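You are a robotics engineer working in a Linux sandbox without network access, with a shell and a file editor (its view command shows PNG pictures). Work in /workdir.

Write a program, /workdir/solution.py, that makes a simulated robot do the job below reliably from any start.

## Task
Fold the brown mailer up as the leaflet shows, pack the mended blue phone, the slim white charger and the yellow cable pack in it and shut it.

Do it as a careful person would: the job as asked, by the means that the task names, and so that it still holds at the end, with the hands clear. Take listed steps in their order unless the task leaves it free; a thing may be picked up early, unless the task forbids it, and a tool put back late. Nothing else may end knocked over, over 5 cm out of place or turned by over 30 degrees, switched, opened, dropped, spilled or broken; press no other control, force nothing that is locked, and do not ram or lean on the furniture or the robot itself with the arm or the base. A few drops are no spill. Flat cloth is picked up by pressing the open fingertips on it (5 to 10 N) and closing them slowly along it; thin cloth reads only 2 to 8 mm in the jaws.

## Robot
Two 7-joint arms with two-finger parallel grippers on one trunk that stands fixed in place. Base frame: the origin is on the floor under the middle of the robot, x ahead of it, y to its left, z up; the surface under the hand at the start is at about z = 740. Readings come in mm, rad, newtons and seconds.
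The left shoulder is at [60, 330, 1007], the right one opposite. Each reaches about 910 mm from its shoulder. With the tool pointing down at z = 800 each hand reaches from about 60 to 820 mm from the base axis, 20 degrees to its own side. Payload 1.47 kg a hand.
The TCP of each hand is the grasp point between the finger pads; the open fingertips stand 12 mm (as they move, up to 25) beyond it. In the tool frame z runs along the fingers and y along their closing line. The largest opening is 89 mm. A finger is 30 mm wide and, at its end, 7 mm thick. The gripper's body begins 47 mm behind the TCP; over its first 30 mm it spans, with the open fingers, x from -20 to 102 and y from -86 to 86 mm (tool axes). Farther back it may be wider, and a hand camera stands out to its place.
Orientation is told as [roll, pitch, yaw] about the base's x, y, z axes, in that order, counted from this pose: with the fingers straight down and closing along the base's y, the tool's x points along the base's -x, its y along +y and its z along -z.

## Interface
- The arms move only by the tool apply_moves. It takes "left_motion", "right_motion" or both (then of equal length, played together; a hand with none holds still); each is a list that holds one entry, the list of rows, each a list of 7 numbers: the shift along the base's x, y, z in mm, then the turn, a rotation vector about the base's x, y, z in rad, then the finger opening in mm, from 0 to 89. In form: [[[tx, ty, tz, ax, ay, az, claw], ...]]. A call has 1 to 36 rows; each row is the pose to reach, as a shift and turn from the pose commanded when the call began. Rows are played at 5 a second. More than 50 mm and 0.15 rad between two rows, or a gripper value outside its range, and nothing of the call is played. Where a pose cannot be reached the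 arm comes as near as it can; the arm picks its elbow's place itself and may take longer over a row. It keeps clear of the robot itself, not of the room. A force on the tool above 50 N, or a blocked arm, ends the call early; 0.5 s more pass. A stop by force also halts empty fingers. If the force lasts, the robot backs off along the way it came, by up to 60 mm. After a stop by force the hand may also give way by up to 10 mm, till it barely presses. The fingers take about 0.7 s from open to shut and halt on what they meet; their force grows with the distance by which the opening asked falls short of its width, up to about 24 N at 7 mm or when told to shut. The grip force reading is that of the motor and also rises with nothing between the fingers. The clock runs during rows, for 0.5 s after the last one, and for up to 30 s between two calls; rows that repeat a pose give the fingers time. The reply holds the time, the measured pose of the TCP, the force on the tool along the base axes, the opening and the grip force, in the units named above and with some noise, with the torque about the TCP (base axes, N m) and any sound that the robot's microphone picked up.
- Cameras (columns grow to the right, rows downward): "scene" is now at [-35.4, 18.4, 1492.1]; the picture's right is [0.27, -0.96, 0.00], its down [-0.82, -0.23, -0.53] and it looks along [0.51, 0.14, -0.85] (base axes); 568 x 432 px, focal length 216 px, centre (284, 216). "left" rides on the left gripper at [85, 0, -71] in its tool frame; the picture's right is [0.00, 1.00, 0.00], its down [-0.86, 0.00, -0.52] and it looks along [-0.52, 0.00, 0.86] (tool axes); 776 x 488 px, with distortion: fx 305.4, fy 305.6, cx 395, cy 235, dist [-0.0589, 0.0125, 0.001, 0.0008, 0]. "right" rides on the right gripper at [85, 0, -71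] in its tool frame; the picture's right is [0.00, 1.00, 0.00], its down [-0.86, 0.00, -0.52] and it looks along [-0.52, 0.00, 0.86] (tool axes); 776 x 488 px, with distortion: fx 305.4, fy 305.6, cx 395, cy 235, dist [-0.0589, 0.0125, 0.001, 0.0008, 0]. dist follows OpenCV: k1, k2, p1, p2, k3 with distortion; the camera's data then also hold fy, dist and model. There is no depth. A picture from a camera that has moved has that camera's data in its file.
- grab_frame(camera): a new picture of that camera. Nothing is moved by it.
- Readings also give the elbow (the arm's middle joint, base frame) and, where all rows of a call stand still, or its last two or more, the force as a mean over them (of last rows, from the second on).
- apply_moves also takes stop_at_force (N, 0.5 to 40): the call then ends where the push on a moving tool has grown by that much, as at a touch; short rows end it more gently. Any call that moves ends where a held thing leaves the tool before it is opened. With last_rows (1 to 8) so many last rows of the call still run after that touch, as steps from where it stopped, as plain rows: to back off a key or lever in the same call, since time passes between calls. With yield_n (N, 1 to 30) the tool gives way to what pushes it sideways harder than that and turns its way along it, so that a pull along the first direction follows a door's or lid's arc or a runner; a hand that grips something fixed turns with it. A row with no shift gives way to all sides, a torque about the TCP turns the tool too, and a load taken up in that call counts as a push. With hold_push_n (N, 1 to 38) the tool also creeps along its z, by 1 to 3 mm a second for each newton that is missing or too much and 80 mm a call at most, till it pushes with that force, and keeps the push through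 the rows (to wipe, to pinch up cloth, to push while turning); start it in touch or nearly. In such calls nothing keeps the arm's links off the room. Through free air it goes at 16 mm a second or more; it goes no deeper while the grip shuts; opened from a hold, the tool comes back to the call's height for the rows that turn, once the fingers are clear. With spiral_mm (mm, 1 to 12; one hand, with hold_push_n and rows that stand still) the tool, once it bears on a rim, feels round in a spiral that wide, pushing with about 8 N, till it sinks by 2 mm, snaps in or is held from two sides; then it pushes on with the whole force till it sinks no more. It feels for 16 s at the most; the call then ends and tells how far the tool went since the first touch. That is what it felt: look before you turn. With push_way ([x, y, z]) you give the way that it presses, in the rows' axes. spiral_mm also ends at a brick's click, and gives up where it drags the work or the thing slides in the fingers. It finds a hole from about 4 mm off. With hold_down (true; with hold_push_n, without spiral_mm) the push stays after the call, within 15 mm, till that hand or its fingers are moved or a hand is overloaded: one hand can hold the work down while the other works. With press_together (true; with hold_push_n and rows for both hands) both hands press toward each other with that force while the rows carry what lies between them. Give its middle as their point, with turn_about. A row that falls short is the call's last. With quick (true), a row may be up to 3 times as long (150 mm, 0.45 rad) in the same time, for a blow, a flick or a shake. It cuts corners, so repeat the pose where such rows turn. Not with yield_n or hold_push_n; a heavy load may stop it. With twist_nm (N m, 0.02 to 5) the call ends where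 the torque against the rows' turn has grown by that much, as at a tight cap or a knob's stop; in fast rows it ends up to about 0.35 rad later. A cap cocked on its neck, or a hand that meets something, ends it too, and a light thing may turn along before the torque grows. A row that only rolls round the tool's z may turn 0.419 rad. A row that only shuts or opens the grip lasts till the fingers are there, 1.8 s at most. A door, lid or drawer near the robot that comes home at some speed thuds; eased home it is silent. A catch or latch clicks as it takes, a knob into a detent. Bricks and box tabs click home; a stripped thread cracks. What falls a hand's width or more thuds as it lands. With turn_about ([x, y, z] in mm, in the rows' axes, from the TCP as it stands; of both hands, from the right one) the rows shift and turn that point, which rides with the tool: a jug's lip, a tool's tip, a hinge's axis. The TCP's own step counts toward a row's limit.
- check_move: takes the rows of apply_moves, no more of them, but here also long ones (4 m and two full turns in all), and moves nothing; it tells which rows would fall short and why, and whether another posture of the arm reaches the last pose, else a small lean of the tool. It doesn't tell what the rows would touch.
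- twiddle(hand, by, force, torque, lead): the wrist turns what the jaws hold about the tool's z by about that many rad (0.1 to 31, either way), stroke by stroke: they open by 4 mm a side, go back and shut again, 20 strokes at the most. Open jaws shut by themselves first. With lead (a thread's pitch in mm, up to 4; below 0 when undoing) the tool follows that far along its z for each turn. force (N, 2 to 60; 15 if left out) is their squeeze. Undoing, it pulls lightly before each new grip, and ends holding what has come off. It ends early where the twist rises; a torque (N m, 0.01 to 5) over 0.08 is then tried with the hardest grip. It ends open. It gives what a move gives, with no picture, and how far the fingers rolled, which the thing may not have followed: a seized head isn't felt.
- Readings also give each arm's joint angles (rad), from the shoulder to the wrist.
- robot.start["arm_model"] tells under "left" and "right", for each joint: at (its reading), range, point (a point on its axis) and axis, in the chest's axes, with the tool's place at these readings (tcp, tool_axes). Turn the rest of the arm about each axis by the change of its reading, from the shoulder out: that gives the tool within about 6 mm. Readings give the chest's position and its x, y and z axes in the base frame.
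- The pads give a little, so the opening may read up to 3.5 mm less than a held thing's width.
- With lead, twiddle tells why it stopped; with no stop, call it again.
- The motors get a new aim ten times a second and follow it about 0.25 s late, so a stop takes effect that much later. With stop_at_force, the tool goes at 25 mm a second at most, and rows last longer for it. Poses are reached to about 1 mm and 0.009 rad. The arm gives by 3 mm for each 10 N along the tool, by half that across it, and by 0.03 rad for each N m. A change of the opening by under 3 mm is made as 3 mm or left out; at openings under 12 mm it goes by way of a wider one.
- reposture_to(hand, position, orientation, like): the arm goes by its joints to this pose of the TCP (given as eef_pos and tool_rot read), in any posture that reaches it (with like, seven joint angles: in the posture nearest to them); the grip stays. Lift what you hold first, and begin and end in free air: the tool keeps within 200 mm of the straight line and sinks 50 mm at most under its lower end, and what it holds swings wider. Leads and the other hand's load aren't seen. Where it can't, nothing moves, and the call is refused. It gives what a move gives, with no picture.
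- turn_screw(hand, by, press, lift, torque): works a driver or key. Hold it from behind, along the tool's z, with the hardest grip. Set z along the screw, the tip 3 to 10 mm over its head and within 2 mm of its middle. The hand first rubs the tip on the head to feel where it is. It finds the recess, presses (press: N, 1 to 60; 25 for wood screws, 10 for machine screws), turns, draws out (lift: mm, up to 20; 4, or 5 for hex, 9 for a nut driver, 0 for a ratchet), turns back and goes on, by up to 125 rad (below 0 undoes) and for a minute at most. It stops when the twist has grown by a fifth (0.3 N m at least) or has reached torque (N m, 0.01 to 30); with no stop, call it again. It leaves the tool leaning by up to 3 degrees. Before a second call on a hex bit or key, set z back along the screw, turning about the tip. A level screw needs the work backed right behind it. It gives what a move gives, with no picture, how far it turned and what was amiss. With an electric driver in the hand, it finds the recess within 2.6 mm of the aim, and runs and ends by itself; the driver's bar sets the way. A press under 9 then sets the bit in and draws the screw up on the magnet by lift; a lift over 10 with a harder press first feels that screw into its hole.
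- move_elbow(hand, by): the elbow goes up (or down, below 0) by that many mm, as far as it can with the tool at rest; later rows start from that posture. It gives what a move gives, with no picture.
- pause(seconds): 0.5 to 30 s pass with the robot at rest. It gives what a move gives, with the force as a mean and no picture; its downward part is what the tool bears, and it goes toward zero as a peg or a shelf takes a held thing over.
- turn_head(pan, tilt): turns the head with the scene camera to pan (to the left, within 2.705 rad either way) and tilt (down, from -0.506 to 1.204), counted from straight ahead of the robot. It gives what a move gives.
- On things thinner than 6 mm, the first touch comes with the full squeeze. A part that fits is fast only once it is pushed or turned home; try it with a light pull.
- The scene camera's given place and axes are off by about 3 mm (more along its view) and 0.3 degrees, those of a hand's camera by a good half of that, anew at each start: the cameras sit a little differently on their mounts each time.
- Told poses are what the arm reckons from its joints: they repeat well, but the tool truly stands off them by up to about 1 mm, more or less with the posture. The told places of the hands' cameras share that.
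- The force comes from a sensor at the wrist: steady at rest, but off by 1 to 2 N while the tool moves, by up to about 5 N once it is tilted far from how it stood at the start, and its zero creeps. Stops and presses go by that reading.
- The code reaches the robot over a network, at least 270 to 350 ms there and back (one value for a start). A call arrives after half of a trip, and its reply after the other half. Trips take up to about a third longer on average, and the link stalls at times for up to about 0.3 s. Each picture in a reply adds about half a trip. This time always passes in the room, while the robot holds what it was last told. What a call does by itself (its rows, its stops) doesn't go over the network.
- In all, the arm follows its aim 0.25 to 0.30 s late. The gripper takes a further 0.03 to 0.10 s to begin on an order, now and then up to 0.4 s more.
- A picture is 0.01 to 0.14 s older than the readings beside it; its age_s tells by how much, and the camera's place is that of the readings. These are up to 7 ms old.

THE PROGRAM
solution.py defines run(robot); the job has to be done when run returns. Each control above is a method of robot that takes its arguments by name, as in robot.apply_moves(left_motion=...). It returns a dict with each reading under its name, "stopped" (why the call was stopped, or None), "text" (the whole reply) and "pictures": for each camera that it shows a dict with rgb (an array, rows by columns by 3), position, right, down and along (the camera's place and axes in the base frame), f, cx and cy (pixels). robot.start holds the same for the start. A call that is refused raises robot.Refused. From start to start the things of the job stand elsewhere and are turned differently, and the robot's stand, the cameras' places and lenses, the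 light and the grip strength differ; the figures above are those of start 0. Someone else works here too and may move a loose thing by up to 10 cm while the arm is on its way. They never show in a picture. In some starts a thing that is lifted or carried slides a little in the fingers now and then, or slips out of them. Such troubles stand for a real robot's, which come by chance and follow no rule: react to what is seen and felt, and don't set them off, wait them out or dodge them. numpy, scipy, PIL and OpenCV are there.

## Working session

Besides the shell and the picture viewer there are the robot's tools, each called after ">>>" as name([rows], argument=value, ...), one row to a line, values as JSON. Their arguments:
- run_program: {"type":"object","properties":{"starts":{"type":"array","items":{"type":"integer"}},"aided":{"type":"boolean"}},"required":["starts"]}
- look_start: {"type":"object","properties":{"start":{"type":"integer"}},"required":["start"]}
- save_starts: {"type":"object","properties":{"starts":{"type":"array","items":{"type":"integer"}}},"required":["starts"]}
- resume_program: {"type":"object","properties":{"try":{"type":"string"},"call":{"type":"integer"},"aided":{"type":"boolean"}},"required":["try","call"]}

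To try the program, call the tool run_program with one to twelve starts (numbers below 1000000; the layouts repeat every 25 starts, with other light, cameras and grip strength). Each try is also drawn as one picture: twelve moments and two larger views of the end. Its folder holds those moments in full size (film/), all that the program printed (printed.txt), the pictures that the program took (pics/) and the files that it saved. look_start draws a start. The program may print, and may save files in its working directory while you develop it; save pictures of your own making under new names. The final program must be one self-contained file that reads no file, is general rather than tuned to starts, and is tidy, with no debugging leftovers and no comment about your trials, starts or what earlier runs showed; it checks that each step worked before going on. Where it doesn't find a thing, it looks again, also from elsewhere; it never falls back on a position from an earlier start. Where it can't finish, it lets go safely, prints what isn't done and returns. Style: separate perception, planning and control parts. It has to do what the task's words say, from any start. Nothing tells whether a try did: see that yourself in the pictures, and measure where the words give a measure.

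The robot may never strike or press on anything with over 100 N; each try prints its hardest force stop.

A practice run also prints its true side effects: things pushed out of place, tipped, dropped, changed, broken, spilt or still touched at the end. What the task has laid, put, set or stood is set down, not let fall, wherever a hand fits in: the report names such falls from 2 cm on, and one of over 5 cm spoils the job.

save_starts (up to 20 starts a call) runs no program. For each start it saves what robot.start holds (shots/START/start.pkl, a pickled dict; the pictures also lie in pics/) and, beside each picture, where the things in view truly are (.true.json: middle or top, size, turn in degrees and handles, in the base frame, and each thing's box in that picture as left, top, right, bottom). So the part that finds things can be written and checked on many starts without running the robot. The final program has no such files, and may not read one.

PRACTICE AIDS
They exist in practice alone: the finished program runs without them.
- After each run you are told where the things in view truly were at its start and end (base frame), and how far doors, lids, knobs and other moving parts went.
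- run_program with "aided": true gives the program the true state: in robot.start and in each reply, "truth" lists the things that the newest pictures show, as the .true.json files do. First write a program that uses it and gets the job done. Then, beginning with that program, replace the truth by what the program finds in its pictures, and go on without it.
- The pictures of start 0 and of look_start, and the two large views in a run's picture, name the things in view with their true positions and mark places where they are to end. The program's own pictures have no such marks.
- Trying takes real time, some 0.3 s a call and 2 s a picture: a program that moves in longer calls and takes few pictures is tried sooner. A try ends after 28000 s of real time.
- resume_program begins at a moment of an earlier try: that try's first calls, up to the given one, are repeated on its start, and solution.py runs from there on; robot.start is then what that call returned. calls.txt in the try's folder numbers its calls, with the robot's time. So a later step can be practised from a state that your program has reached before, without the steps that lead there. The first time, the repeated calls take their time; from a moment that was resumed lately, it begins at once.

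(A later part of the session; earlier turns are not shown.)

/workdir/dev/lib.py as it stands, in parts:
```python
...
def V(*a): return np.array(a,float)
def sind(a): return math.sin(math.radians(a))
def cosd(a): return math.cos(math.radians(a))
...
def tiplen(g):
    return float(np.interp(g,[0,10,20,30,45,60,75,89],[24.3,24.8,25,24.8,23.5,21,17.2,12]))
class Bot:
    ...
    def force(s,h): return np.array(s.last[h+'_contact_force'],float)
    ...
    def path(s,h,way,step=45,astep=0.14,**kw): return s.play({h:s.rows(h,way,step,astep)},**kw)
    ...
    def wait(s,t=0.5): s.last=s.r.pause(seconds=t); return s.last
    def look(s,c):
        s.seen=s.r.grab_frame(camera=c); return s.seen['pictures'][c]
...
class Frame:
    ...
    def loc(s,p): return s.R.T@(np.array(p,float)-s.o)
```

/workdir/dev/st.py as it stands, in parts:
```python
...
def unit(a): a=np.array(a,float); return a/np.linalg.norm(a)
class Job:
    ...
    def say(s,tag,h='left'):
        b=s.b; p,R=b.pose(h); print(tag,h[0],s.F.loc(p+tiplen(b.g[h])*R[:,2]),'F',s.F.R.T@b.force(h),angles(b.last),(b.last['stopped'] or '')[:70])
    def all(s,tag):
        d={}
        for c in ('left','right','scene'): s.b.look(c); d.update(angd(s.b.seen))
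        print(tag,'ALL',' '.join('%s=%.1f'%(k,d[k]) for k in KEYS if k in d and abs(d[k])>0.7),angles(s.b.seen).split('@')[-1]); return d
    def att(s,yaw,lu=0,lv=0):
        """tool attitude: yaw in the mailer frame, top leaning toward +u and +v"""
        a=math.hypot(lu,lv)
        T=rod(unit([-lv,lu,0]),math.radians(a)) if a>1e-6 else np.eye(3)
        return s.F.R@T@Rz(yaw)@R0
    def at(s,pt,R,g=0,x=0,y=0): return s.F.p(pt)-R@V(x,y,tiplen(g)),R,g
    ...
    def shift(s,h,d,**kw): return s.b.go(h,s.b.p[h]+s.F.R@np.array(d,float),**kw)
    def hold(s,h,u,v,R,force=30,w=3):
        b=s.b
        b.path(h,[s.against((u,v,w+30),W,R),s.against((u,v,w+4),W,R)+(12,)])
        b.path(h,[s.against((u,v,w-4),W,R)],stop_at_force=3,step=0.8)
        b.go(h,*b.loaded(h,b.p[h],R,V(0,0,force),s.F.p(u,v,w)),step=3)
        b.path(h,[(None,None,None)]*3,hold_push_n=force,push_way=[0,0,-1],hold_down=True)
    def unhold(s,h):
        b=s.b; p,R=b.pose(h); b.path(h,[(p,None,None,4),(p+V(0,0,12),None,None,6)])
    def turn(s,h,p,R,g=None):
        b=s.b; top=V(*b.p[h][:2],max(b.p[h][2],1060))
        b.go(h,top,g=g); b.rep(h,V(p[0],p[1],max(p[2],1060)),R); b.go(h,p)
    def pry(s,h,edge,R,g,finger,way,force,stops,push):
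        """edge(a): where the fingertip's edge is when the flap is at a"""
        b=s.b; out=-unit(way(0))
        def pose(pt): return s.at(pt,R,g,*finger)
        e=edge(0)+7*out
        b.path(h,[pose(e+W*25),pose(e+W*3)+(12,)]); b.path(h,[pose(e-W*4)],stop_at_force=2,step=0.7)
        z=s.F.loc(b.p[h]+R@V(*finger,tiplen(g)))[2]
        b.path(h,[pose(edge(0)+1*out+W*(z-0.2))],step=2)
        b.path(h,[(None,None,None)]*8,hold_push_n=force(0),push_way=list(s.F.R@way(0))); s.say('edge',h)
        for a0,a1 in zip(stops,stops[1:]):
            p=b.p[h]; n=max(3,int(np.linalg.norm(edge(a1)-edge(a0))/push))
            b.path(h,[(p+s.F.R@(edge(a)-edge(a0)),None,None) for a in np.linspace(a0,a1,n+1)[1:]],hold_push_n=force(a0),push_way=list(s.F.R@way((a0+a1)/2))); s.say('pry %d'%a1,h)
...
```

View /tmp/tops.png

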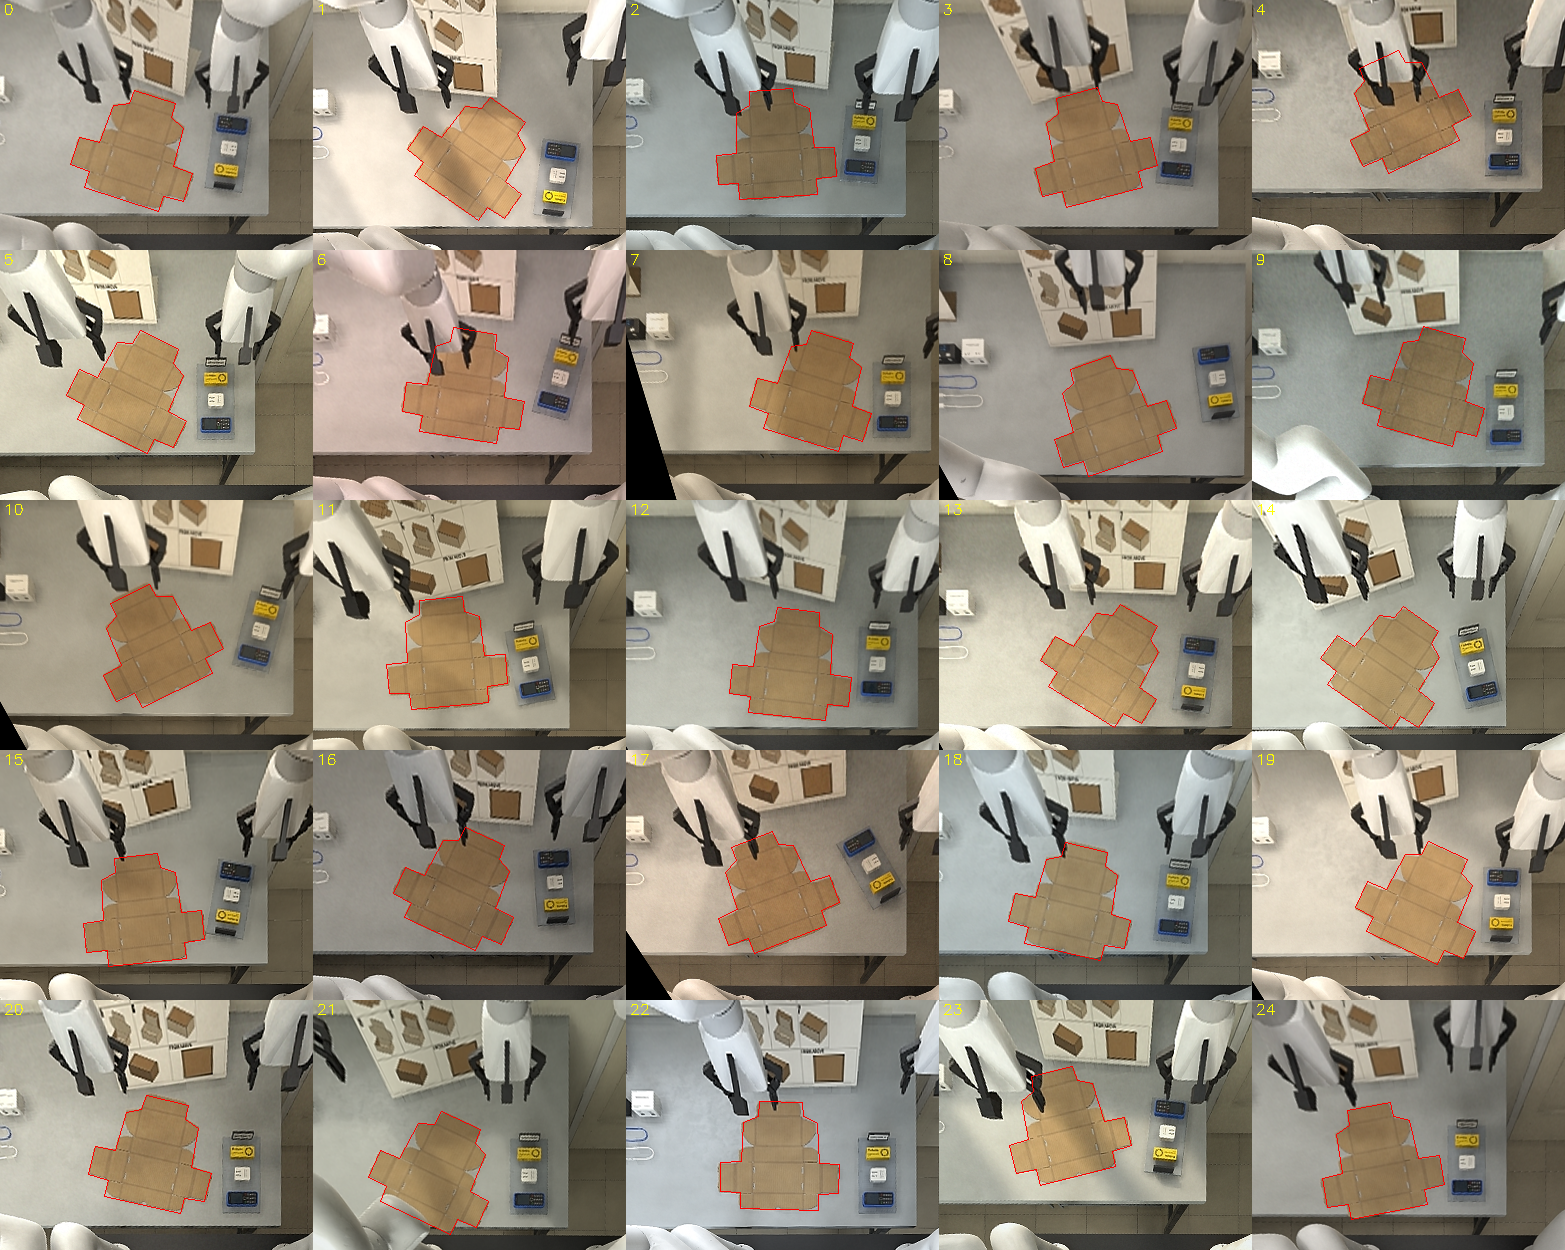

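```bash
cd /workdir; python3 - <<'E'
s=open('dev/st.py').read()
s=s[:s.index('    def pry(s')]
s+='''    def follow(s,h,edge,way,force,stops,push=3.5):
        b=s.b
        b.path(h,[(None,None,None)]*8,hold_push_n=force(stops[0]),push_way=list(s.F.R@way(stops[0]))); s.say('edge',h)
        for a0,a1 in zip(stops,stops[1:]):
            p=b.p[h]; n=max(3,int(np.linalg.norm(edge(a1)-edge(a0))/push))
            b.path(h,[(p+s.F.R@(edge(a)-edge(a0)),None,None) for a in np.linspace(a0,a1,n+1)[1:]],hold_push_n=force(a0),push_way=list(s.F.R@way((a0+a1)/2))); s.say('follow %d'%a1,h)
    def pry(s,h,edge,R,g,finger,way,force,stops,push=3.5):
        b=s.b; out=-unit(way(0))
        def pose(pt): return s.at(pt,R,g,*finger)
        e=edge(0)+7*out
        b.path(h,[pose(e+W*25),pose(e+W*3)+(12,)]); b.path(h,[pose(e-W*4)],stop_at_force=2,step=0.7)
        z=s.F.loc(b.p[h]+R@V(*finger,tiplen(g)))[2]
        b.path(h,[pose(edge(0)+1*out+W*(z-0.2))],step=2)
        s.follow(h,edge,way,force,stops,push)
        s.shift(h,out*25+W*8,step=8); s.say('free',h)
    def lift(s,h,edge,R,g,finger,way,force,stops,below=8,push=4):
        b=s.b; out=-unit(way(0)*V(1,1,0))
        def pose(pt): return s.at(pt,R,g,*finger)
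        e=edge(stops[0])-W*below
        b.path(h,[pose(e+out*12+W*40),pose(e+out*12)+(20,),pose(e+out*2)+(4,)])
        s.follow(h,edge,way,force,stops,push)
    def behind(s,o,d,a,L,r,R,g=0,pad=None):
        """pose of a finger that leans on a flap at angle a from outside, its tip at radius r"""
        Rl=s.F.R.T@R; t=tiplen(g); side=np.sign(Rl[:,1]@d); x=0
        if pad is not None: x=pad; prof=[(side*g/2,0),(side*g/2,-38)]
        else: prof=[(-side*7,0),(-side*7.01,-8.4),(-side*13,-8.5),(-side*13,-40)]
        P=np.array([Rl@V(x,y,z) for y,z in prof]); P=P-P[0]; ds,dw=P@d,P[:,2]
        h=1.5+r*sind(a)-1.5*cosd(a); top=1.5+L*sind(a)-1.5*cosd(a)
        need=[(h+w-1.5)/math.tan(math.radians(a))+1.5/sind(a)-e for e,w in zip(ds,dw) if h+w<=top]
        need.append(L*cosd(a)+1.5*sind(a)-np.interp(top-h,np.maximum.accumulate(dw),ds) if a<100 else -999)
        return s.at(o+d*max(need)+W*h,R,g,x,prof[0][0])
    def back_wall1(s):
        b=s.b; P,H='left','right'; g=75
        RH=s.att(0,-15,-42); RP=s.att(289,3.8,1.3); RL=s.att(272,4)
        s.turn(P,*s.at((195,110,120),RP,g))
        b.path(H,[s.at((-35,-90,150),RH)]); s.hold(H,-35,-55,RH); s.say('hold',H); b.look('scene')
        def edge(a): r=173.5-min(a,22)*0.06; return V(61.5+r*cosd(a)+1.5*sind(a),103,1.5+r*sind(a)-1.5*cosd(a))
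        s.pry(P,edge,RP,g,(-15,g/2),lambda a:unit([-cosd(a),-0.33,-sind(a)]),lambda a:7-min(a,25)*0.07,(0,8,16,24,32,40,48))
        s.lift(P,edge,RL,g,(-15,g/2),lambda a:unit([-cosd(a*0.8),-0.2,-sind(a*0.8)]),lambda a:5-a*0.04,(9,18,28,38,48))
        o=V(61.5,103,0)
        for angs in ((56,64),(72,80,88),(96,104,112),(118,)):
            b.path(P,[s.behind(o,U,a,173,160,RL,g,-15) for a in angs],step=8); s.say(angs[-1])
        b.path(P,[s.behind(o,U,a,173,160,RL,g,-15) for a in range(110,44,-8)],step=15); s.shift(P,(0,30,50)); s.say('rest')
        s.unhold(H); s.shift(H,(-30,-30,30))
    def back_wall2(s):
        b=s.b; P,H='left','right'
        RH=s.att(0,-5,-45); R=s.att(270,10)
        s.hold(H,-105,-80,RH,force=25); s.say('hold',H); b.look('scene')
        o=lambda v:V(61.5,v,0)
        p=s.behind(o(120),U,42,171,150,R)
        b.path(P,[(p[0]+W*70,R,0),p]); s.say('behind')
        for angs in ((50,58,66,74),(82,90,98),(106,114,122,128)):
            b.path(P,[s.behind(o(120),U,a,171,150,R) for a in angs],step=10); s.say(angs[-1])
        b.path(P,[s.behind(o(70),U,127,240,115,R),s.behind(o(40),U,125,240,75,R),s.behind(o(10),U,125,240,52,R)],step=12); s.say('wall')
        b.path(P,[s.behind(o(10),U,a,240,52,R) for a in (128,131,134)],step=2); s.say(134)
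        for f in (10,14,18,22):
            b.path(P,[(None,None,None)]*10,hold_push_n=f,push_way=list(s.F.R@V(-sind(138),0,cosd(138)))); s.say('press %d'%f)
        b.wait(10); s.say('held')
        b.path(P,[s.behind(o(10),U,a,240,52,R) for a in (138,132,126)],step=3); s.say('back')
        b.path(P,[s.behind(o(40),U,125,240,75,R),s.behind(o(70),U,125,240,115,R),s.behind(o(120),U,125,171,150,R)],step=20)
        b.path(P,[s.behind(o(120),U,a,171,150,R) for a in range(118,65,-8)],step=15); s.shift(P,(0,60,60))
        s.unhold(H); s.shift(H,(-10,-30,60)); s.all('back wall')
'''
open('dev/st.py','w').write(s)
E
cat > dev/x.py <<'E'
def run(robot):
    s=Job(robot); s.back_wall1(); s.back_wall2()
E
./mk
```

```text
(no output)
```

>>> run_program(starts=[0], aided=true)

```text
start 0: the program ran to its end; ended at 144 s after 60 calls; force stops 0; side effects: none; picture: runs/033_start0/film.png
truly, at the start (base frame, mm): brown mailer middle [423.0, 274.0, 741.0], turned -108.0 degrees; mended blue phone middle [585.0, -119.0, 754.0], turned 172.0 degrees; brown mailer inside top [427.0, 273.0, 743.0], turned -108.0 degrees; slim white charger middle [491.0, -106.0, 754.0], turned 172.0 degrees; yellow cable pack middle [406.0, -95.0, 754.0], turned 82.0 degrees; small job board middle [486.0, -106.0, 759.0], turned 82.0 degrees; brown mailer back wall middle [513.0, 246.0, 741.0], turned to -0.0 degrees (shut 90.0, open 0.0); brown mailer lid middle [601.0, 218.0, 741.0], turned to -0.0 degrees (shut 90.0, open 0.0); brown mailer right back ear middle [474.0, 125.0, 741.0], turned to 0.0 degrees (shut 90.0, open 0.0); brown mailer left back ear middle [550.0, 368.0, 741.0], turned to 0.0 degrees (shut 90.0, open 0.0); brown mailer right outer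 wall middle [383.0, 144.0, 741.0], turned to 0.0 degrees (shut 90.0, open 0.0); brown mailer left outer wall middle [464.0, 404.0, 741.0], turned to 0.0 degrees (shut 90.0, open 0.0); brown mailer front wall middle [334.0, 302.0, 741.0], turned to 0.0 degrees (shut 90.0, open 0.0); brown mailer right inner wall middle [361.0, 77.0, 741.0], turned to 0.0 degrees (shut 90.0, open 0.0); brown mailer right lid wing middle [567.0, 107.0, 741.0], turned to 0.0 degrees (shut 90.0, open 0.0); brown mailer left lid wing middle [637.0, 329.0, 741.0], turned to 0.0 degrees (shut 90.0, open 0.0)
truly, at the end (base frame, mm): brown mailer middle [423.0, 277.0, 741.0], turned -107.0 degrees; mended blue phone middle [585.0, -119.0, 754.0], turned 172.0 degrees; brown mailer inside top [426.0, 276.0, 743.0], turned -107.0 degrees; yellow cable pack middle [406.0, -95.0, 754.0], turned 82.0 degrees; brown mailer right front ear middle [296.0, 183.0, 742.0], turned to 0.1 degrees (shut 90.0, open 0.0); brown mailer left lid wing middle [504.0, 374.0, 867.0], turned to 1.3 degrees (shut 90.0, open 0.0); brown mailer right outer wall middle [383.0, 148.0, 742.0], turned to 0.0 degrees (shut 90.0, open 0.0); brown mailer right wall top middle [372.0, 113.0, 742.0], turned to -0.0 degrees (shut 90.0, open 0.0); brown mailer front wall middle [333.0, 305.0, 742.0], turned to 0.0 degrees (shut 90.0, open 0.0); brown mailer right inner wall middle [362.0, 80.0, 742.0], turned to -0.0 degrees (shut 90.0, open 0.0); brown mailer right lid wing middle [439.0, 151.0, 867.0], turned to -5.4 degrees (shut 90.0, open 0.0); brown mailer right back ear middle [456.0, 138.0, 774.0], turned to -30.3 degrees (shut 90.0, open 0.0); brown mailer tuck flap middle [462.0, 265.0, 954.0], turned to -0.0 degrees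 (shut 90.0, open 0.0); brown mailer left back ear middle [529.0, 374.0, 774.0], turned to -30.3 degrees (shut 90.0, open 0.0); brown mailer lid middle [471.0, 263.0, 866.0], turned to 1.6 degrees (shut 90.0, open 0.0); brown mailer back wall middle [479.0, 260.0, 774.0], turned to 94.3 degrees (shut 90.0, open 0.0)
truly, parts that move: brown mailer back wall turns from 90 (shut) to 0 (open) degrees: -0 at the start, -0 to 156.3 on the way, 94.3 at the end; brown mailer lid turns from 90 (shut) to 0 (open) degrees: -0 at the start, -7.2 to 13.6 on the way, 1.6 at the end; brown mailer right back ear turns from 90 (shut) to 0 (open) degrees: 0 at the start, -58.7 to 0 on the way, -30.3 at the end; brown mailer left back ear turns from 90 (shut) to 0 (open) degrees: 0 at the start, -58.7 to 0 on the way, -30.3 at the end; brown mailer right outer wall turns from 90 (shut) to 0 (open) degrees: 0 at the start, 0 to 0.1 on the way, 0 at the end; brown mailer left outer wall turns from 90 (shut) to 0 (open) degrees: 0 at the start, 0 to 0 on the way, -0 at the end; brown mailer front wall turns from 90 (shut) to 0 (open) degrees: 0 at the start, 0 to 2.9 on the way, 0 at the end; brown mailer right inner wall turns from 90 (shut) to 0 (open) degrees: 0 at the start, 0 to 0 on the way, -0 at the end
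w=3.0 @423,275,741 y-17 t0 
free l [156.  110.6 136.7] F [-0.3 -0.4  0. ] bw=9.9 lid=-2.0 llw=1.2 @423,275,741 y-17 t0 
edge l [193.9 116.4  24.1] F [4.2 1.2 0.8] bw=10.8 lid=-2.0 llw=1.2 @423,275,741 y-17 t0 
follow 18 l [187.5 116.6  50. ] F [4.2 0.4 0.8] bw=17.8 lid=0.9 llw=1.2 @423,275,741 y-17 t0 
follow 28 l [176.3 116.5  77. ] F [3.6 0.6 0.6] bw=25.2 lid=4.3 llw=1.2 @423,275,741 y-17 t0 
follow 38 l [159.5 116.4 102.7] F [3.4 0.8 1.1] bw=33.1 lid=7.7 llw=1.2 @423,275,741 y-17 t0 
follow 48 l [139.2 116.4 124.5] F [ 3.1 -0.1  1. ] bw=41.3 lid=10.1 llw=1.2 @423,275,741 y-17 t0 
64 l [100.4 116.1 147.8] F [ 2.  -0.8  0.6] bw=56.8 lid=10.2 llw=1.2 @423,275,741 y-17 t0 
88 l [ 30.7 116.2 163.8] F [ 0.8 -0.7  0.6] bw=81.3 lid=9.7 llw=1.3 @423,275,741 y-17 t0 
112 l [-34.1 116.4 153.3] F [0.8 0.2 0.9] bw=105.3 lid=8.7 llw=1.3 @423,275,741 y-17 t0 
118 l [-49.8 116.2 146.7] F [ 0.8 -0.2  0.2] bw=111.8 lid=8.0 llw=1.3 @423,275,741 y-17 t0 
rest l [144.9 146.1 168.4] F [-0.3 -0.2  0.1] bw=50.9 lid=0.9 llw=1.3 @423,275,741 y-17 t0 
hold r [-104.7  -78.2    6.8] F [ 1.8  3.1 25.8] bw=50.7 lid=0.8 llw=1.3 @423,275,742 y-17 t0 
behind l [201.2 119.5 101. ] F [-0.3 -0.3  1.2] bw=50.7 lid=0.8 llw=1.3 @423,275,742 y-17 t0 
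74 l [119.3 119.5 144.2] F [-0.2 -0.2 -0.3] bw=71.8 lid=1.6 llw=1.3 @423,275,742 y-17 t0 
98 l [ 52.  119.8 149.3] F [ 0.3 -0.1  0.1] fw=2.0 bw=93.3 lid=3.2 llw=1.7 @423,275,744 y-17 t2 
128 l [-22.5 119.5 119.4] F [ 0.4 -0.1  0.7] fw=2.9 lid=5.0 llw=3.1 @423,275,745 y-17 t3 
wall l [40.   8.9 43.9] F [ 0.4 -0.2  1.7] bw=122.8 lid=1.0 llw=1.3 @423,275,742 y-17 t0 
134 l [33.8 10.2 39. ] F [ 2.2 -1.1  0.9] bw=130.9 lid=1.0 llw=1.3 @423,275,742 y-17 t0 
press 10 l [27.8 10.4 33.3] F [ 3.2 -0.8  7.9] bw=139.5 lbe=-6.1 rbe=-6.1 lid=1.0 llw=1.3 @423,275,742 y-17 t0 
press 14 l [25.3 10.3 30.1] F [ 7.  -1.3 11.1] bw=143.7 lbe=-15.8 rbe=-15.8 lid=-2.4 llw=1.3 rlw=-5.3 @423,275,741 y-17 t0 
press 18 l [23.6 10.4 27.9] F [ 8.5 -1.1 15.3] bw=146.9 lbe=-23.9 rbe=-23.9 lid=-5.1 llw=1.3 rlw=-9.2 @423,275,741 y-17 t0 
press 22 l [22.4 10.3 25.8] F [11.  -2.8 18.5] bw=149.5 lbe=-31.6 rbe=-31.6 lid=-7.2 llw=1.3 rlw=-12.4 @423,275,741 y-17 t0 
held l [19.4 10.5 21.1] F [ 9.3 -1.6 10.7] bw=156.3 lbe=-58.7 rbe=-58.7 lid=-6.6 llw=1.3 rlw=-6.0 @423,275,742 y-17 t0 
back l [39.2  9.2 42.9] F [-0.6 -0.3 -0.1] bw=145.8 lbe=-34.3 rbe=-34.3 lid=2.6 llw=1.3 rlw=-4.1 @423,275,742 y-17 t0 
back wall ALL bw=94.3 lbe=-30.3 rbe=-30.3 lid=1.6 llw=1.3 rlw=-5.4 423,277,741 y-17 t0
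```

```bash
cd /workdir; ls -la --time-style=full-iso runs/033_start0 runs/033_start0/pics runs/032_start0 | awk '{print $7,$9}' | head -50; nproc; uptime
```

```text
 
 
12:33:11.687367392 .
12:38:36.775379273 ..
00:00:00.000000000 calls.txt
12:33:11.679367391 film
00:00:00.000000000 film.png
12:33:02.893588389 pics
12:33:02.899367070 printed.txt
12:30:41.285003930 solution.py
 
 
 
12:43:08.783389215 .
12:38:36.775379273 ..
00:00:00.000000000 calls.txt
12:43:08.775389215 film
00:00:00.000000000 film.png
12:42:58.876324176 pics
12:42:58.883388853 printed.txt
12:38:36.781546328 solution.py
 
 
 
12:42:58.876324176 .
12:43:08.783389215 ..
00:00:00.000000000 000_left.json
00:00:00.000000000 000_left.png
00:00:00.000000000 000_right.json
00:00:00.000000000 000_right.png
00:00:00.000000000 000_scene.json
00:00:00.000000000 000_scene.png
00:00:00.000000000 001_scene.json
00:00:00.000000000 001_scene.png
00:00:00.000000000 013_scene.json
00:00:00.000000000 013_scene.png
00:00:00.000000000 053_scene.json
00:00:00.000000000 053_scene.png
00:00:00.000000000 077_left.json
00:00:00.000000000 077_left.png
00:00:00.000000000 078_right.json
00:00:00.000000000 078_right.png
00:00:00.000000000 079_scene.json
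00:00:00.000000000 079_scene.png
2
 12:43:23 up  2:00,  0 users,  load average: 0.04, 0.01, 0.00
```

```bash
cd /workdir; cat > dev/x.py <<'E'
def run(robot):
    s=Job(robot); s.back_wall1()
E
./mk
```

```text
(no output)
```

>>> run_program(starts=[21,4,5], aided=true)

```text
start 21: the program ran to its end; ended at 75 s after 35 calls; force stops 0; side effects: none; picture: runs/034_start21/film.png
truly, at the start (base frame, mm): brown mailer middle [343.0, 337.0, 741.0], turned -115.0 degrees; mended blue phone middle [295.0, -60.0, 754.0], turned 0.0 degrees; brown mailer inside top [347.0, 335.0, 743.0], turned -115.0 degrees; slim white charger middle [390.0, -60.0, 754.0], turned 0.0 degrees; yellow cable pack middle [475.0, -60.0, 754.0], turned -90.0 degrees; small job board middle [395.0, -60.0, 759.0], turned -90.0 degrees; brown mailer right lid wing middle [463.0, 152.0, 741.0], turned to 0.0 degrees (shut 90.0, open 0.0); brown mailer right back ear middle [373.0, 182.0, 741.0], turned to 0.0 degrees (shut 90.0, open 0.0); brown mailer left outer wall middle [401.0, 460.0, 741.0], turned to 0.0 degrees (shut 90.0, open 0.0); brown mailer left wall top middle [417.0, 492.0, 741.0], turned to 0.0 degrees (shut 90.0, open 0.0); brown mailer left back ear middle [482.0, 413.0, 741.0], turned to 0.0 degrees (shut 90.0, open 0.0); brown mailer tuck flap middle [592.0, 219.0, 741.0], turned to -0.0 degrees (shut 90.0, open 0.0); brown mailer lid middle [512.0, 257.0, 741.0], turned to -0.0 degrees (shut 90.0, open 0.0); brown mailer left inner wall middle [432.0, 524.0, 741.0], turned to 0.0 degrees (shut 90.0, open 0.0); brown mailer right inner wall middle [255.0, 150.0, 741.0], turned to 0.0 degrees (shut 90.0, open 0.0); brown mailer right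 wall top middle [270.0, 182.0, 741.0], turned to 0.0 degrees (shut 90.0, open 0.0)
truly, at the end (base frame, mm): brown mailer middle [342.0, 337.0, 742.0], turned -115.0 degrees; mended blue phone middle [295.0, -60.0, 754.0], turned 0.0 degrees; brown mailer inside top [346.0, 336.0, 743.0], turned -115.0 degrees; slim white charger middle [390.0, -60.0, 754.0], turned 0.0 degrees; yellow cable pack middle [475.0, -60.0, 754.0], turned -90.0 degrees; brown mailer right front ear middle [205.0, 261.0, 742.0], turned to 0.0 degrees (shut 90.0, open 0.0); brown mailer right outer wall middle [285.0, 214.0, 742.0], turned to 0.0 degrees (shut 90.0, open 0.0); brown mailer front wall middle [257.0, 377.0, 742.0], turned to 0.1 degrees (shut 90.0, open 0.0); brown mailer right wall top middle [270.0, 182.0, 742.0], turned to -0.0 degrees (shut 90.0, open 0.0); brown mailer right inner wall middle [255.0, 150.0, 742.0], turned to -0.0 degrees (shut 90.0, open 0.0); brown mailer right back ear middle [372.0, 183.0, 746.0], turned to -0.0 degrees (shut 90.0, open 0.0); brown mailer left lid wing middle [560.0, 364.0, 757.0], turned to 1.2 degrees (shut 90.0, open 0.0); brown mailer back wall middle [428.0, 298.0, 746.0], turned to 8.0 degrees (shut 90.0, open 0.0); brown mailer left back ear middle [480.0, 414.0, 746.0], turned to -0.0 degrees (shut 90.0, open 0.0); brown mailer left front ear middle [312.0, 492.0, 742.0], turned to 0.0 degrees (shut 90.0, open 0.0); brown mailer lid middle [511.0, 259.0, 756.0], turned to -1.8 degrees (shut 90.0, open 0.0)
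truly, parts that move: brown mailer right lid wing turns from 90 (shut) to 0 (open) degrees: 0 at the start, 0 to 0 on the way, 0 at the end; brown mailer right back ear turns from 90 (shut) to 0 (open) degrees: 0 at the start, 0 to 0 on the way, -0 at the end; brown mailer left outer wall turns from 90 (shut) to 0 (open) degrees: 0 at the start, 0 to 0.1 on the way, 0 at the end; brown mailer left wall top turns from 90 (shut) to 0 (open) degrees: 0 at the start, 0 to 0 on the way, -0 at the end; brown mailer left back ear turns from 90 (shut) to 0 (open) degrees: 0 at the start, 0 to 0 on the way, -0 at the end; brown mailer tuck flap turns from 90 (shut) to 0 (open) degrees: -0 at the start, -0.1 to -0 on the way, -0.1 at the end; brown mailer lid turns from 90 (shut) to 0 (open) degrees: -0 at the start, -1.9 to 13.3 on the way, -1.8 at the end; brown mailer left inner wall turns from 90 (shut) to 0 (open) degrees: 0 at the start, 0 to 0 on the way, -0 at the end
hold r [-33.9 -55.4   7.3] F [ 0.8 -0.6 29.9]  @343,337,741 y-25 t0 
edge l [194.9 105.7   4.9] F [ 6.2  2.8 -0.2]  @343,337,741 y-25 t0 
follow 8 l [192.4 106.   28.7] F [5.6 2.8 0.2] bw=5.2 lid=4.8 llw=3.6 @343,337,741 y-25 t0 
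follow 16 l [186.7 105.7  52.2] F [5.7 2.9 0.3] bw=10.4 lid=9.2 llw=4.0 @343,337,741 y-25 t0 
follow 24 l [177.5 105.7  74.5] F [5.1 2.7 0.5] bw=16.0 lid=12.9 llw=4.0 @343,337,742 y-25 t0 
follow 32 l [166.3 105.1  95.3] F [4.8 2.7 0.7] bw=23.4 lid=13.3 llw=4.2 @343,337,741 y-25 t0 
follow 40 l [151.6 104.8 115.2] F [4.4 2.3 1.6] bw=31.4 lid=13.3 llw=4.2 @343,337,741 y-25 t0 
follow 48 l [127.7 101.2 125.9] F [0.1 0.2 0.2] bw=7.4 lid=-1.9 llw=1.0 @343,337,741 y-25 t0 
free l [151.4 108.8 133.6] F [0.  0.  0.1] bw=7.4 lid=-1.9 llw=1.0 @343,337,741 y-25 t0 
edge l [195.8 117.1  23. ] F [4.5 1.1 0.5] bw=7.9 lid=-1.8 llw=0.9 @343,337,741 y-25 t0 
follow 18 l [190.3 117.   49.9] F [4.7 1.2 0.9] bw=14.8 lid=1.8 llw=0.9 @343,337,741 y-25 t0 
follow 28 l [179.8 117.3  77.2] F [3.8 0.7 0.8] bw=22.0 lid=5.4 llw=1.5 @343,337,741 y-25 t0 
follow 38 l [164.  117.7 103.2] F [3.6 0.7 1. ] bw=29.4 lid=9.3 llw=2.0 @343,337,741 y-25 t0 
follow 48 l [140.8 116.9 123. ] F [-0.1  0.   0. ] bw=7.8 lid=-1.9 llw=1.2 @343,338,741 y-25 t0 
64 l [ 99.8 116.8 147.7] F [-0.2  0.1  0. ] bw=7.8 llw=1.2 @343,338,741 y-25 t0 
88 l [ 30.6 116.9 164.3] F [-0.1  0.3 -0.1] bw=7.8 @343,338,741 y-25 t0 
112 l [-35.  116.4 152.8] F [-0.1  0.2  0.1] bw=7.8 @343,338,741 y-25 t0 
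118 l [-50.1 116.4 147.1] F [-0.2  0.  -0.1] bw=7.8 @343,338,741 y-25 t0 
rest l [143.9 146.6 168. ] F [-0.5  0.1 -0.4] bw=7.8 llw=1.2 @343,338,741 y-25 t0 
!! ["right hand out of reach, approached as far as the arm can: row 2 (row 2: the arm would meet the robot's body; short by 22.0 mm and 0.0 rad)"]

start 4: the program crashed; ended at 3 s after 3 calls; force stops 0; side effects: none; picture: runs/034_start4/film.png
truly, at the start (base frame, mm): brown mailer middle [588.0, 164.0, 741.0], turned -65.0 degrees; mended blue phone middle [445.0, -210.0, 754.0], turned 0.0 degrees; brown mailer inside top [591.0, 166.0, 743.0], turned -65.0 degrees; slim white charger middle [540.0, -210.0, 754.0], turned 0.0 degrees; yellow cable pack middle [625.0, -210.0, 754.0], turned -90.0 degrees; brown mailer front wall middle [502.0, 125.0, 741.0], turned to 0.0 degrees (shut 90.0, open 0.0); brown mailer left front ear middle [451.0, 242.0, 741.0], turned to -0.0 degrees (shut 90.0, open 0.0); brown mailer right front ear middle [556.0, 10.0, 741.0], turned to -0.0 degrees (shut 90.0, open 0.0); brown mailer left outer wall middle [531.0, 288.0, 741.0], turned to 0.0 degrees (shut 90.0, open 0.0); brown mailer left wall top middle [516.0, 320.0, 741.0], turned to 0.0 degrees (shut 90.0, open 0.0); small job board middle [545.0, -210.0, 759.0], turned -90.0 degrees; brown mailer right outer wall middle [644.0, 40.0, 741.0], turned to 0.0 degrees (shut 90.0, open 0.0); brown mailer left inner wall middle [502.0, 353.0, 741.0], turned to 0.0 degrees (shut 90.0, open 0.0); brown mailer back wall middle [673.0, 203.0, 741.0], turned to -0.0 degrees (shut 90.0, open 0.0); brown mailer right wall top middle [659.0, 8.0, 741.0], turned to 0.0 degrees (shut 90.0, open 0.0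); brown mailer left back ear middle [619.0, 319.0, 741.0], turned to 0.0 degrees (shut 90.0, open 0.0)
truly, at the end (base frame, mm): brown mailer middle [588.0, 164.0, 741.0], turned -65.0 degrees; mended blue phone middle [445.0, -210.0, 754.0], turned 0.0 degrees; brown mailer inside top [591.0, 166.0, 743.0], turned -65.0 degrees; slim white charger middle [540.0, -210.0, 754.0], turned 0.0 degrees; yellow cable pack middle [625.0, -210.0, 754.0], turned -90.0 degrees; brown mailer front wall middle [502.0, 125.0, 741.0], turned to 0.0 degrees (shut 90.0, open 0.0); brown mailer left front ear middle [451.0, 242.0, 741.0], turned to -0.0 degrees (shut 90.0, open 0.0); small job board middle [545.0, -210.0, 759.0], turned -90.0 degrees; brown mailer right front ear middle [556.0, 10.0, 741.0], turned to -0.0 degrees (shut 90.0, open 0.0); brown mailer left outer wall middle [531.0, 288.0, 741.0], turned to 0.0 degrees (shut 90.0, open 0.0); brown mailer left wall top middle [516.0, 320.0, 741.0], turned to 0.0 degrees (shut 90.0, open 0.0); brown mailer right outer wall middle [644.0, 40.0, 741.0], turned to 0.0 degrees (shut 90.0, open 0.0); brown mailer left inner wall middle [502.0, 353.0, 741.0], turned to 0.0 degrees (shut 90.0, open 0.0); brown mailer back wall middle [673.0, 203.0, 741.0], turned to -0.0 degrees (shut 90.0, open 0.0); brown mailer right wall top middle [659.0, 8.0, 741.0], turned to 0.0 degrees (shut 90.0, open 0.0); brown mailer left back ear middle [619.0, 319.0, 741.0], turned to 0.0 degrees (shut 90.0, open 0.0)
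truly, parts that move: brown mailer front wall turns from 90 (shut) to 0 (open) degrees: 0 at the start, 0 to 0 on the way, 0 at the end; brown mailer left front ear turns from 90 (shut) to 0 (open) degrees: -0 at the start, -0 to -0 on the way, -0 at the end; brown mailer right front ear turns from 90 (shut) to 0 (open) degrees: -0 at the start, -0 to -0 on the way, -0 at the end; brown mailer left outer wall turns from 90 (shut) to 0 (open) degrees: 0 at the start, 0 to 0 on the way, 0 at the end; brown mailer left wall top turns from 90 (shut) to 0 (open) degrees: 0 at the start, 0 to 0 on the way, 0 at the end; brown mailer right outer wall turns from 90 (shut) to 0 (open) degrees: 0 at the start, 0 to 0 on the way, 0 at the end; brown mailer left inner wall turns from 90 (shut) to 0 (open) degrees: 0 at the start, 0 to 0 on the way, 0 at the end; brown mailer back wall turns from 90 (shut) to 0 (open) degrees: -0 at the start, -0 to -0 on the way, -0 at the end
no ik left 28.0282383575928
Traceback (most recent call last):
  File "solution.py", line 246, in run
    s=Job(robot); s.back_wall1()
                  ~~~~~~~~~~~~^^
  File "solution.py", line 217, in back_wall1
    s.turn(P,*s.at((195,110,120),RP,g))
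    ~~~~~~^^^^^^^^^^^^^^^^^^^^^^^^^^^^^
  File "solution.py", line 182, in turn
    b.go(h,top,g=g); b.rep(h,V(p[0],p[1],max(p[2],1060)),R); b.go(h,p)
                     ~~~~~^^^^^^^^^^^^^^^^^^^^^^^^^^^^^^^^^
  File "solution.py", line 125, in rep
    s.last=s.r.reposture_to(hand=h,position=[float(v) for v in p],orientation=[float(v) for v in R2rpy(R)],like=[float(v) for v in q])
           ~~~~~~~~~~~~~~~~^^^^^^^^^^^^^^^^^^^^^^^^^^^^^^^^^^^^^^^^^^^^^^^^^^^^^^^^^^^^^^^^^^^^^^^^^^^^^^^^^^^^^^^^^^^^^^^^^^^^^^^^^^^
Refused: it found no way there; nothing moved

start 5: the program ran to its end; ended at 81 s after 35 calls; force stops 0; side effects: none; picture: runs/034_start5/film.png
truly, at the start (base frame, mm): brown mailer middle [466.0, 295.0, 741.0], turned -116.0 degrees; mended blue phone middle [395.0, -60.0, 754.0], turned 0.0 degrees; brown mailer inside top [470.0, 293.0, 743.0], turned -116.0 degrees; slim white charger middle [490.0, -60.0, 754.0], turned 0.0 degrees; yellow cable pack middle [575.0, -60.0, 754.0], turned -90.0 degrees; small job board middle [495.0, -60.0, 759.0], turned -90.0 degrees; brown mailer right inner wall middle [375.0, 109.0, 741.0], turned to 0.0 degrees (shut 90.0, open 0.0); brown mailer front wall middle [382.0, 337.0, 741.0], turned to 0.0 degrees (shut 90.0, open 0.0); brown mailer right back ear middle [493.0, 140.0, 741.0], turned to 0.0 degrees (shut 90.0, open 0.0); brown mailer right front ear middle [327.0, 222.0, 741.0], turned to -0.0 degrees (shut 90.0, open 0.0); brown mailer right lid wing middle [583.0, 108.0, 741.0], turned to 0.0 degrees (shut 90.0, open 0.0); brown mailer right wall top middle [391.0, 141.0, 741.0], turned to 0.0 degrees (shut 90.0, open 0.0); brown mailer right outer wall middle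 [406.0, 173.0, 741.0], turned to 0.0 degrees (shut 90.0, open 0.0); brown mailer back wall middle [551.0, 254.0, 741.0], turned to -0.0 degrees (shut 90.0, open 0.0); brown mailer left front ear middle [439.0, 451.0, 741.0], turned to -0.0 degrees (shut 90.0, open 0.0); brown mailer left outer wall middle [526.0, 417.0, 741.0], turned to 0.0 degrees (shut 90.0, open 0.0)
truly, at the end (base frame, mm): brown mailer middle [466.0, 296.0, 741.0], turned -116.0 degrees; mended blue phone middle [395.0, -60.0, 754.0], turned 0.0 degrees; brown mailer inside top [469.0, 294.0, 743.0], turned -116.0 degrees; slim white charger middle [490.0, -60.0, 754.0], turned 0.0 degrees; yellow cable pack middle [575.0, -60.0, 754.0], turned -90.0 degrees; brown mailer right front ear middle [327.0, 221.0, 742.0], turned to 0.1 degrees (shut 90.0, open 0.0); brown mailer left lid wing middle [641.0, 340.0, 840.0], turned to 1.4 degrees (shut 90.0, open 0.0); brown mailer right outer wall middle [406.0, 173.0, 742.0], turned to 0.1 degrees (shut 90.0, open 0.0); brown mailer right wall top middle [391.0, 141.0, 742.0], turned to -0.0 degrees (shut 90.0, open 0.0); brown mailer front wall middle [381.0, 336.0, 742.0], turned to 0.1 degrees (shut 90.0, open 0.0); brown mailer right inner wall middle [375.0, 109.0, 742.0], turned to -0.0 degrees (shut 90.0, open 0.0); brown mailer tuck flap middle [640.0, 211.0, 909.0], turned to -0.0 degrees (shut 90.0, open 0.0); brown mailer right back ear middle [483.0, 146.0, 766.0], turned to 0.0 degrees (shut 90.0, open 0.0); brown mailer lid middle [591.0, 235.0, 839.0], turned to 0.8 degrees (shut 90.0, open 0.0); brown mailer left back ear middle [594.0, 375.0, 766.0], turned to -0.0 degrees (shut 90.0, open 0.0); brown mailer back wall middle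 [539.0, 260.0, 767.0], turned to 51.2 degrees (shut 90.0, open 0.0)
truly, parts that move: brown mailer right inner wall turns from 90 (shut) to 0 (open) degrees: 0 at the start, 0 to 0 on the way, -0 at the end; brown mailer front wall turns from 90 (shut) to 0 (open) degrees: 0 at the start, 0 to 0.1 on the way, 0.1 at the end; brown mailer right back ear turns from 90 (shut) to 0 (open) degrees: 0 at the start, 0 to 0 on the way, 0 at the end; brown mailer right front ear turns from 90 (shut) to 0 (open) degrees: -0 at the start, -0 to 0.1 on the way, 0.1 at the end; brown mailer right lid wing turns from 90 (shut) to 0 (open) degrees: 0 at the start, 0 to 0 on the way, 0 at the end; brown mailer right wall top turns from 90 (shut) to 0 (open) degrees: 0 at the start, 0 to 0 on the way, -0 at the end; brown mailer right outer wall turns from 90 (shut) to 0 (open) degrees: 0 at the start, 0 to 0.1 on the way, 0.1 at the end; brown mailer back wall turns from 90 (shut) to 0 (open) degrees: -0 at the start, -0 to 112.5 on the way, 51.2 at the end
hold r [-36.  -55.    6.9] F [ 0.4 -3.8 30. ]  @466,295,741 y-26 t0 
edge l [194.5 105.4   4. ] F [5.4 2.5 0.1]  @466,296,741 y-26 t0 
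follow 8 l [191.9 105.7  27.8] F [ 6.3  2.2 -0.1] bw=5.3 lid=4.7 llw=2.8 @466,296,741 y-26 t0 
follow 16 l [186.1 105.8  51.5] F [ 5.4  2.2 -0.2] bw=10.5 lid=9.0 llw=3.6 @466,296,742 y-26 t0 
follow 24 l [177.4 106.   73.5] F [ 4.9  2.4 -0.1] bw=15.7 lid=13.2 llw=4.3 @466,296,742 y-26 t0 
follow 32 l [165.4 105.9  95. ] F [4.6 2.6 0.8] bw=23.7 lid=13.3 llw=4.3 @466,296,742 y-26 t0 
follow 40 l [151.2 105.7 114.7] F [4.2 2.4 1.1] bw=31.8 lid=13.3 llw=4.3 @466,296,741 y-26 t0 
follow 48 l [134.3 105.4 131.7] F [4.2 2.7 2.1] bw=39.7 lid=13.3 llw=4.3 @466,296,741 y-26 t0 
free l [156.2 111.2 137.6] F [ 0.1  0.2 -0.5] bw=10.2 lid=-2.0 llw=1.0 @466,296,741 y-26 t0 
edge l [193.9 116.1  23.8] F [4.3 0.8 0.6] bw=11.1 lid=-2.0 llw=1.0 @466,296,741 y-26 t0 
follow 18 l [187.6 116.4  49.4] F [4.3 1.4 0.5] bw=18.1 lid=0.8 llw=1.0 @466,296,741 y-26 t0 
follow 28 l [175.7 116.5  77.3] F [3.  1.1 0.5] bw=26.0 lid=4.2 llw=1.0 @466,296,741 y-26 t0 
follow 38 l [158.9 116.1 102.6] F [3.3 1.8 0.7] bw=33.9 lid=7.4 llw=1.0 @466,296,741 y-26 t0 
follow 48 l [138.8 116.2 123.6] F [2.9 1.1 0.7] bw=42.0 lid=9.8 llw=1.2 @466,296,742 y-26 t0 
64 l [100.6 116.5 148.4] F [ 2.  -0.5  1.3] bw=57.1 lid=10.1 llw=1.3 @466,296,741 y-26 t0 
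88 l [ 30.3 116.5 163.9] F [ 1.1 -0.2 -0.2] bw=82.0 lid=9.5 llw=2.1 @466,296,742 y-26 t0 
112 l [-34.8 117.  152.8] F [ 1.3 -1.  -0.3] bw=106.3 lid=8.5 llw=2.1 @466,296,742 y-26 t0 
118 l [-50.3 116.6 146.1] F [ 1.3  0.2 -0.2] bw=112.5 lid=8.1 llw=2.1 @466,296,742 y-26 t0 
rest l [143.8 146.6 168.1] F [-0.4 -0.2 -0.4] bw=51.6 lid=0.9 llw=1.4 @466,296,741 y-26 t0
```

```bash
cd /workdir; ls -d --time-style=full-iso -l runs/03[4-6]*/solution.py runs/03[4-6]*/printed.txt | awk '{print $7,$9}'
```

```text
12:46:28.551567798 runs/034_start21/printed.txt
12:44:11.959721030 runs/034_start21/solution.py
12:44:14.788982411 runs/034_start4/printed.txt
12:44:10.829019037 runs/034_start4/solution.py
12:46:30.584870837 runs/034_start5/printed.txt
12:44:14.339531108 runs/034_start5/solution.py
```

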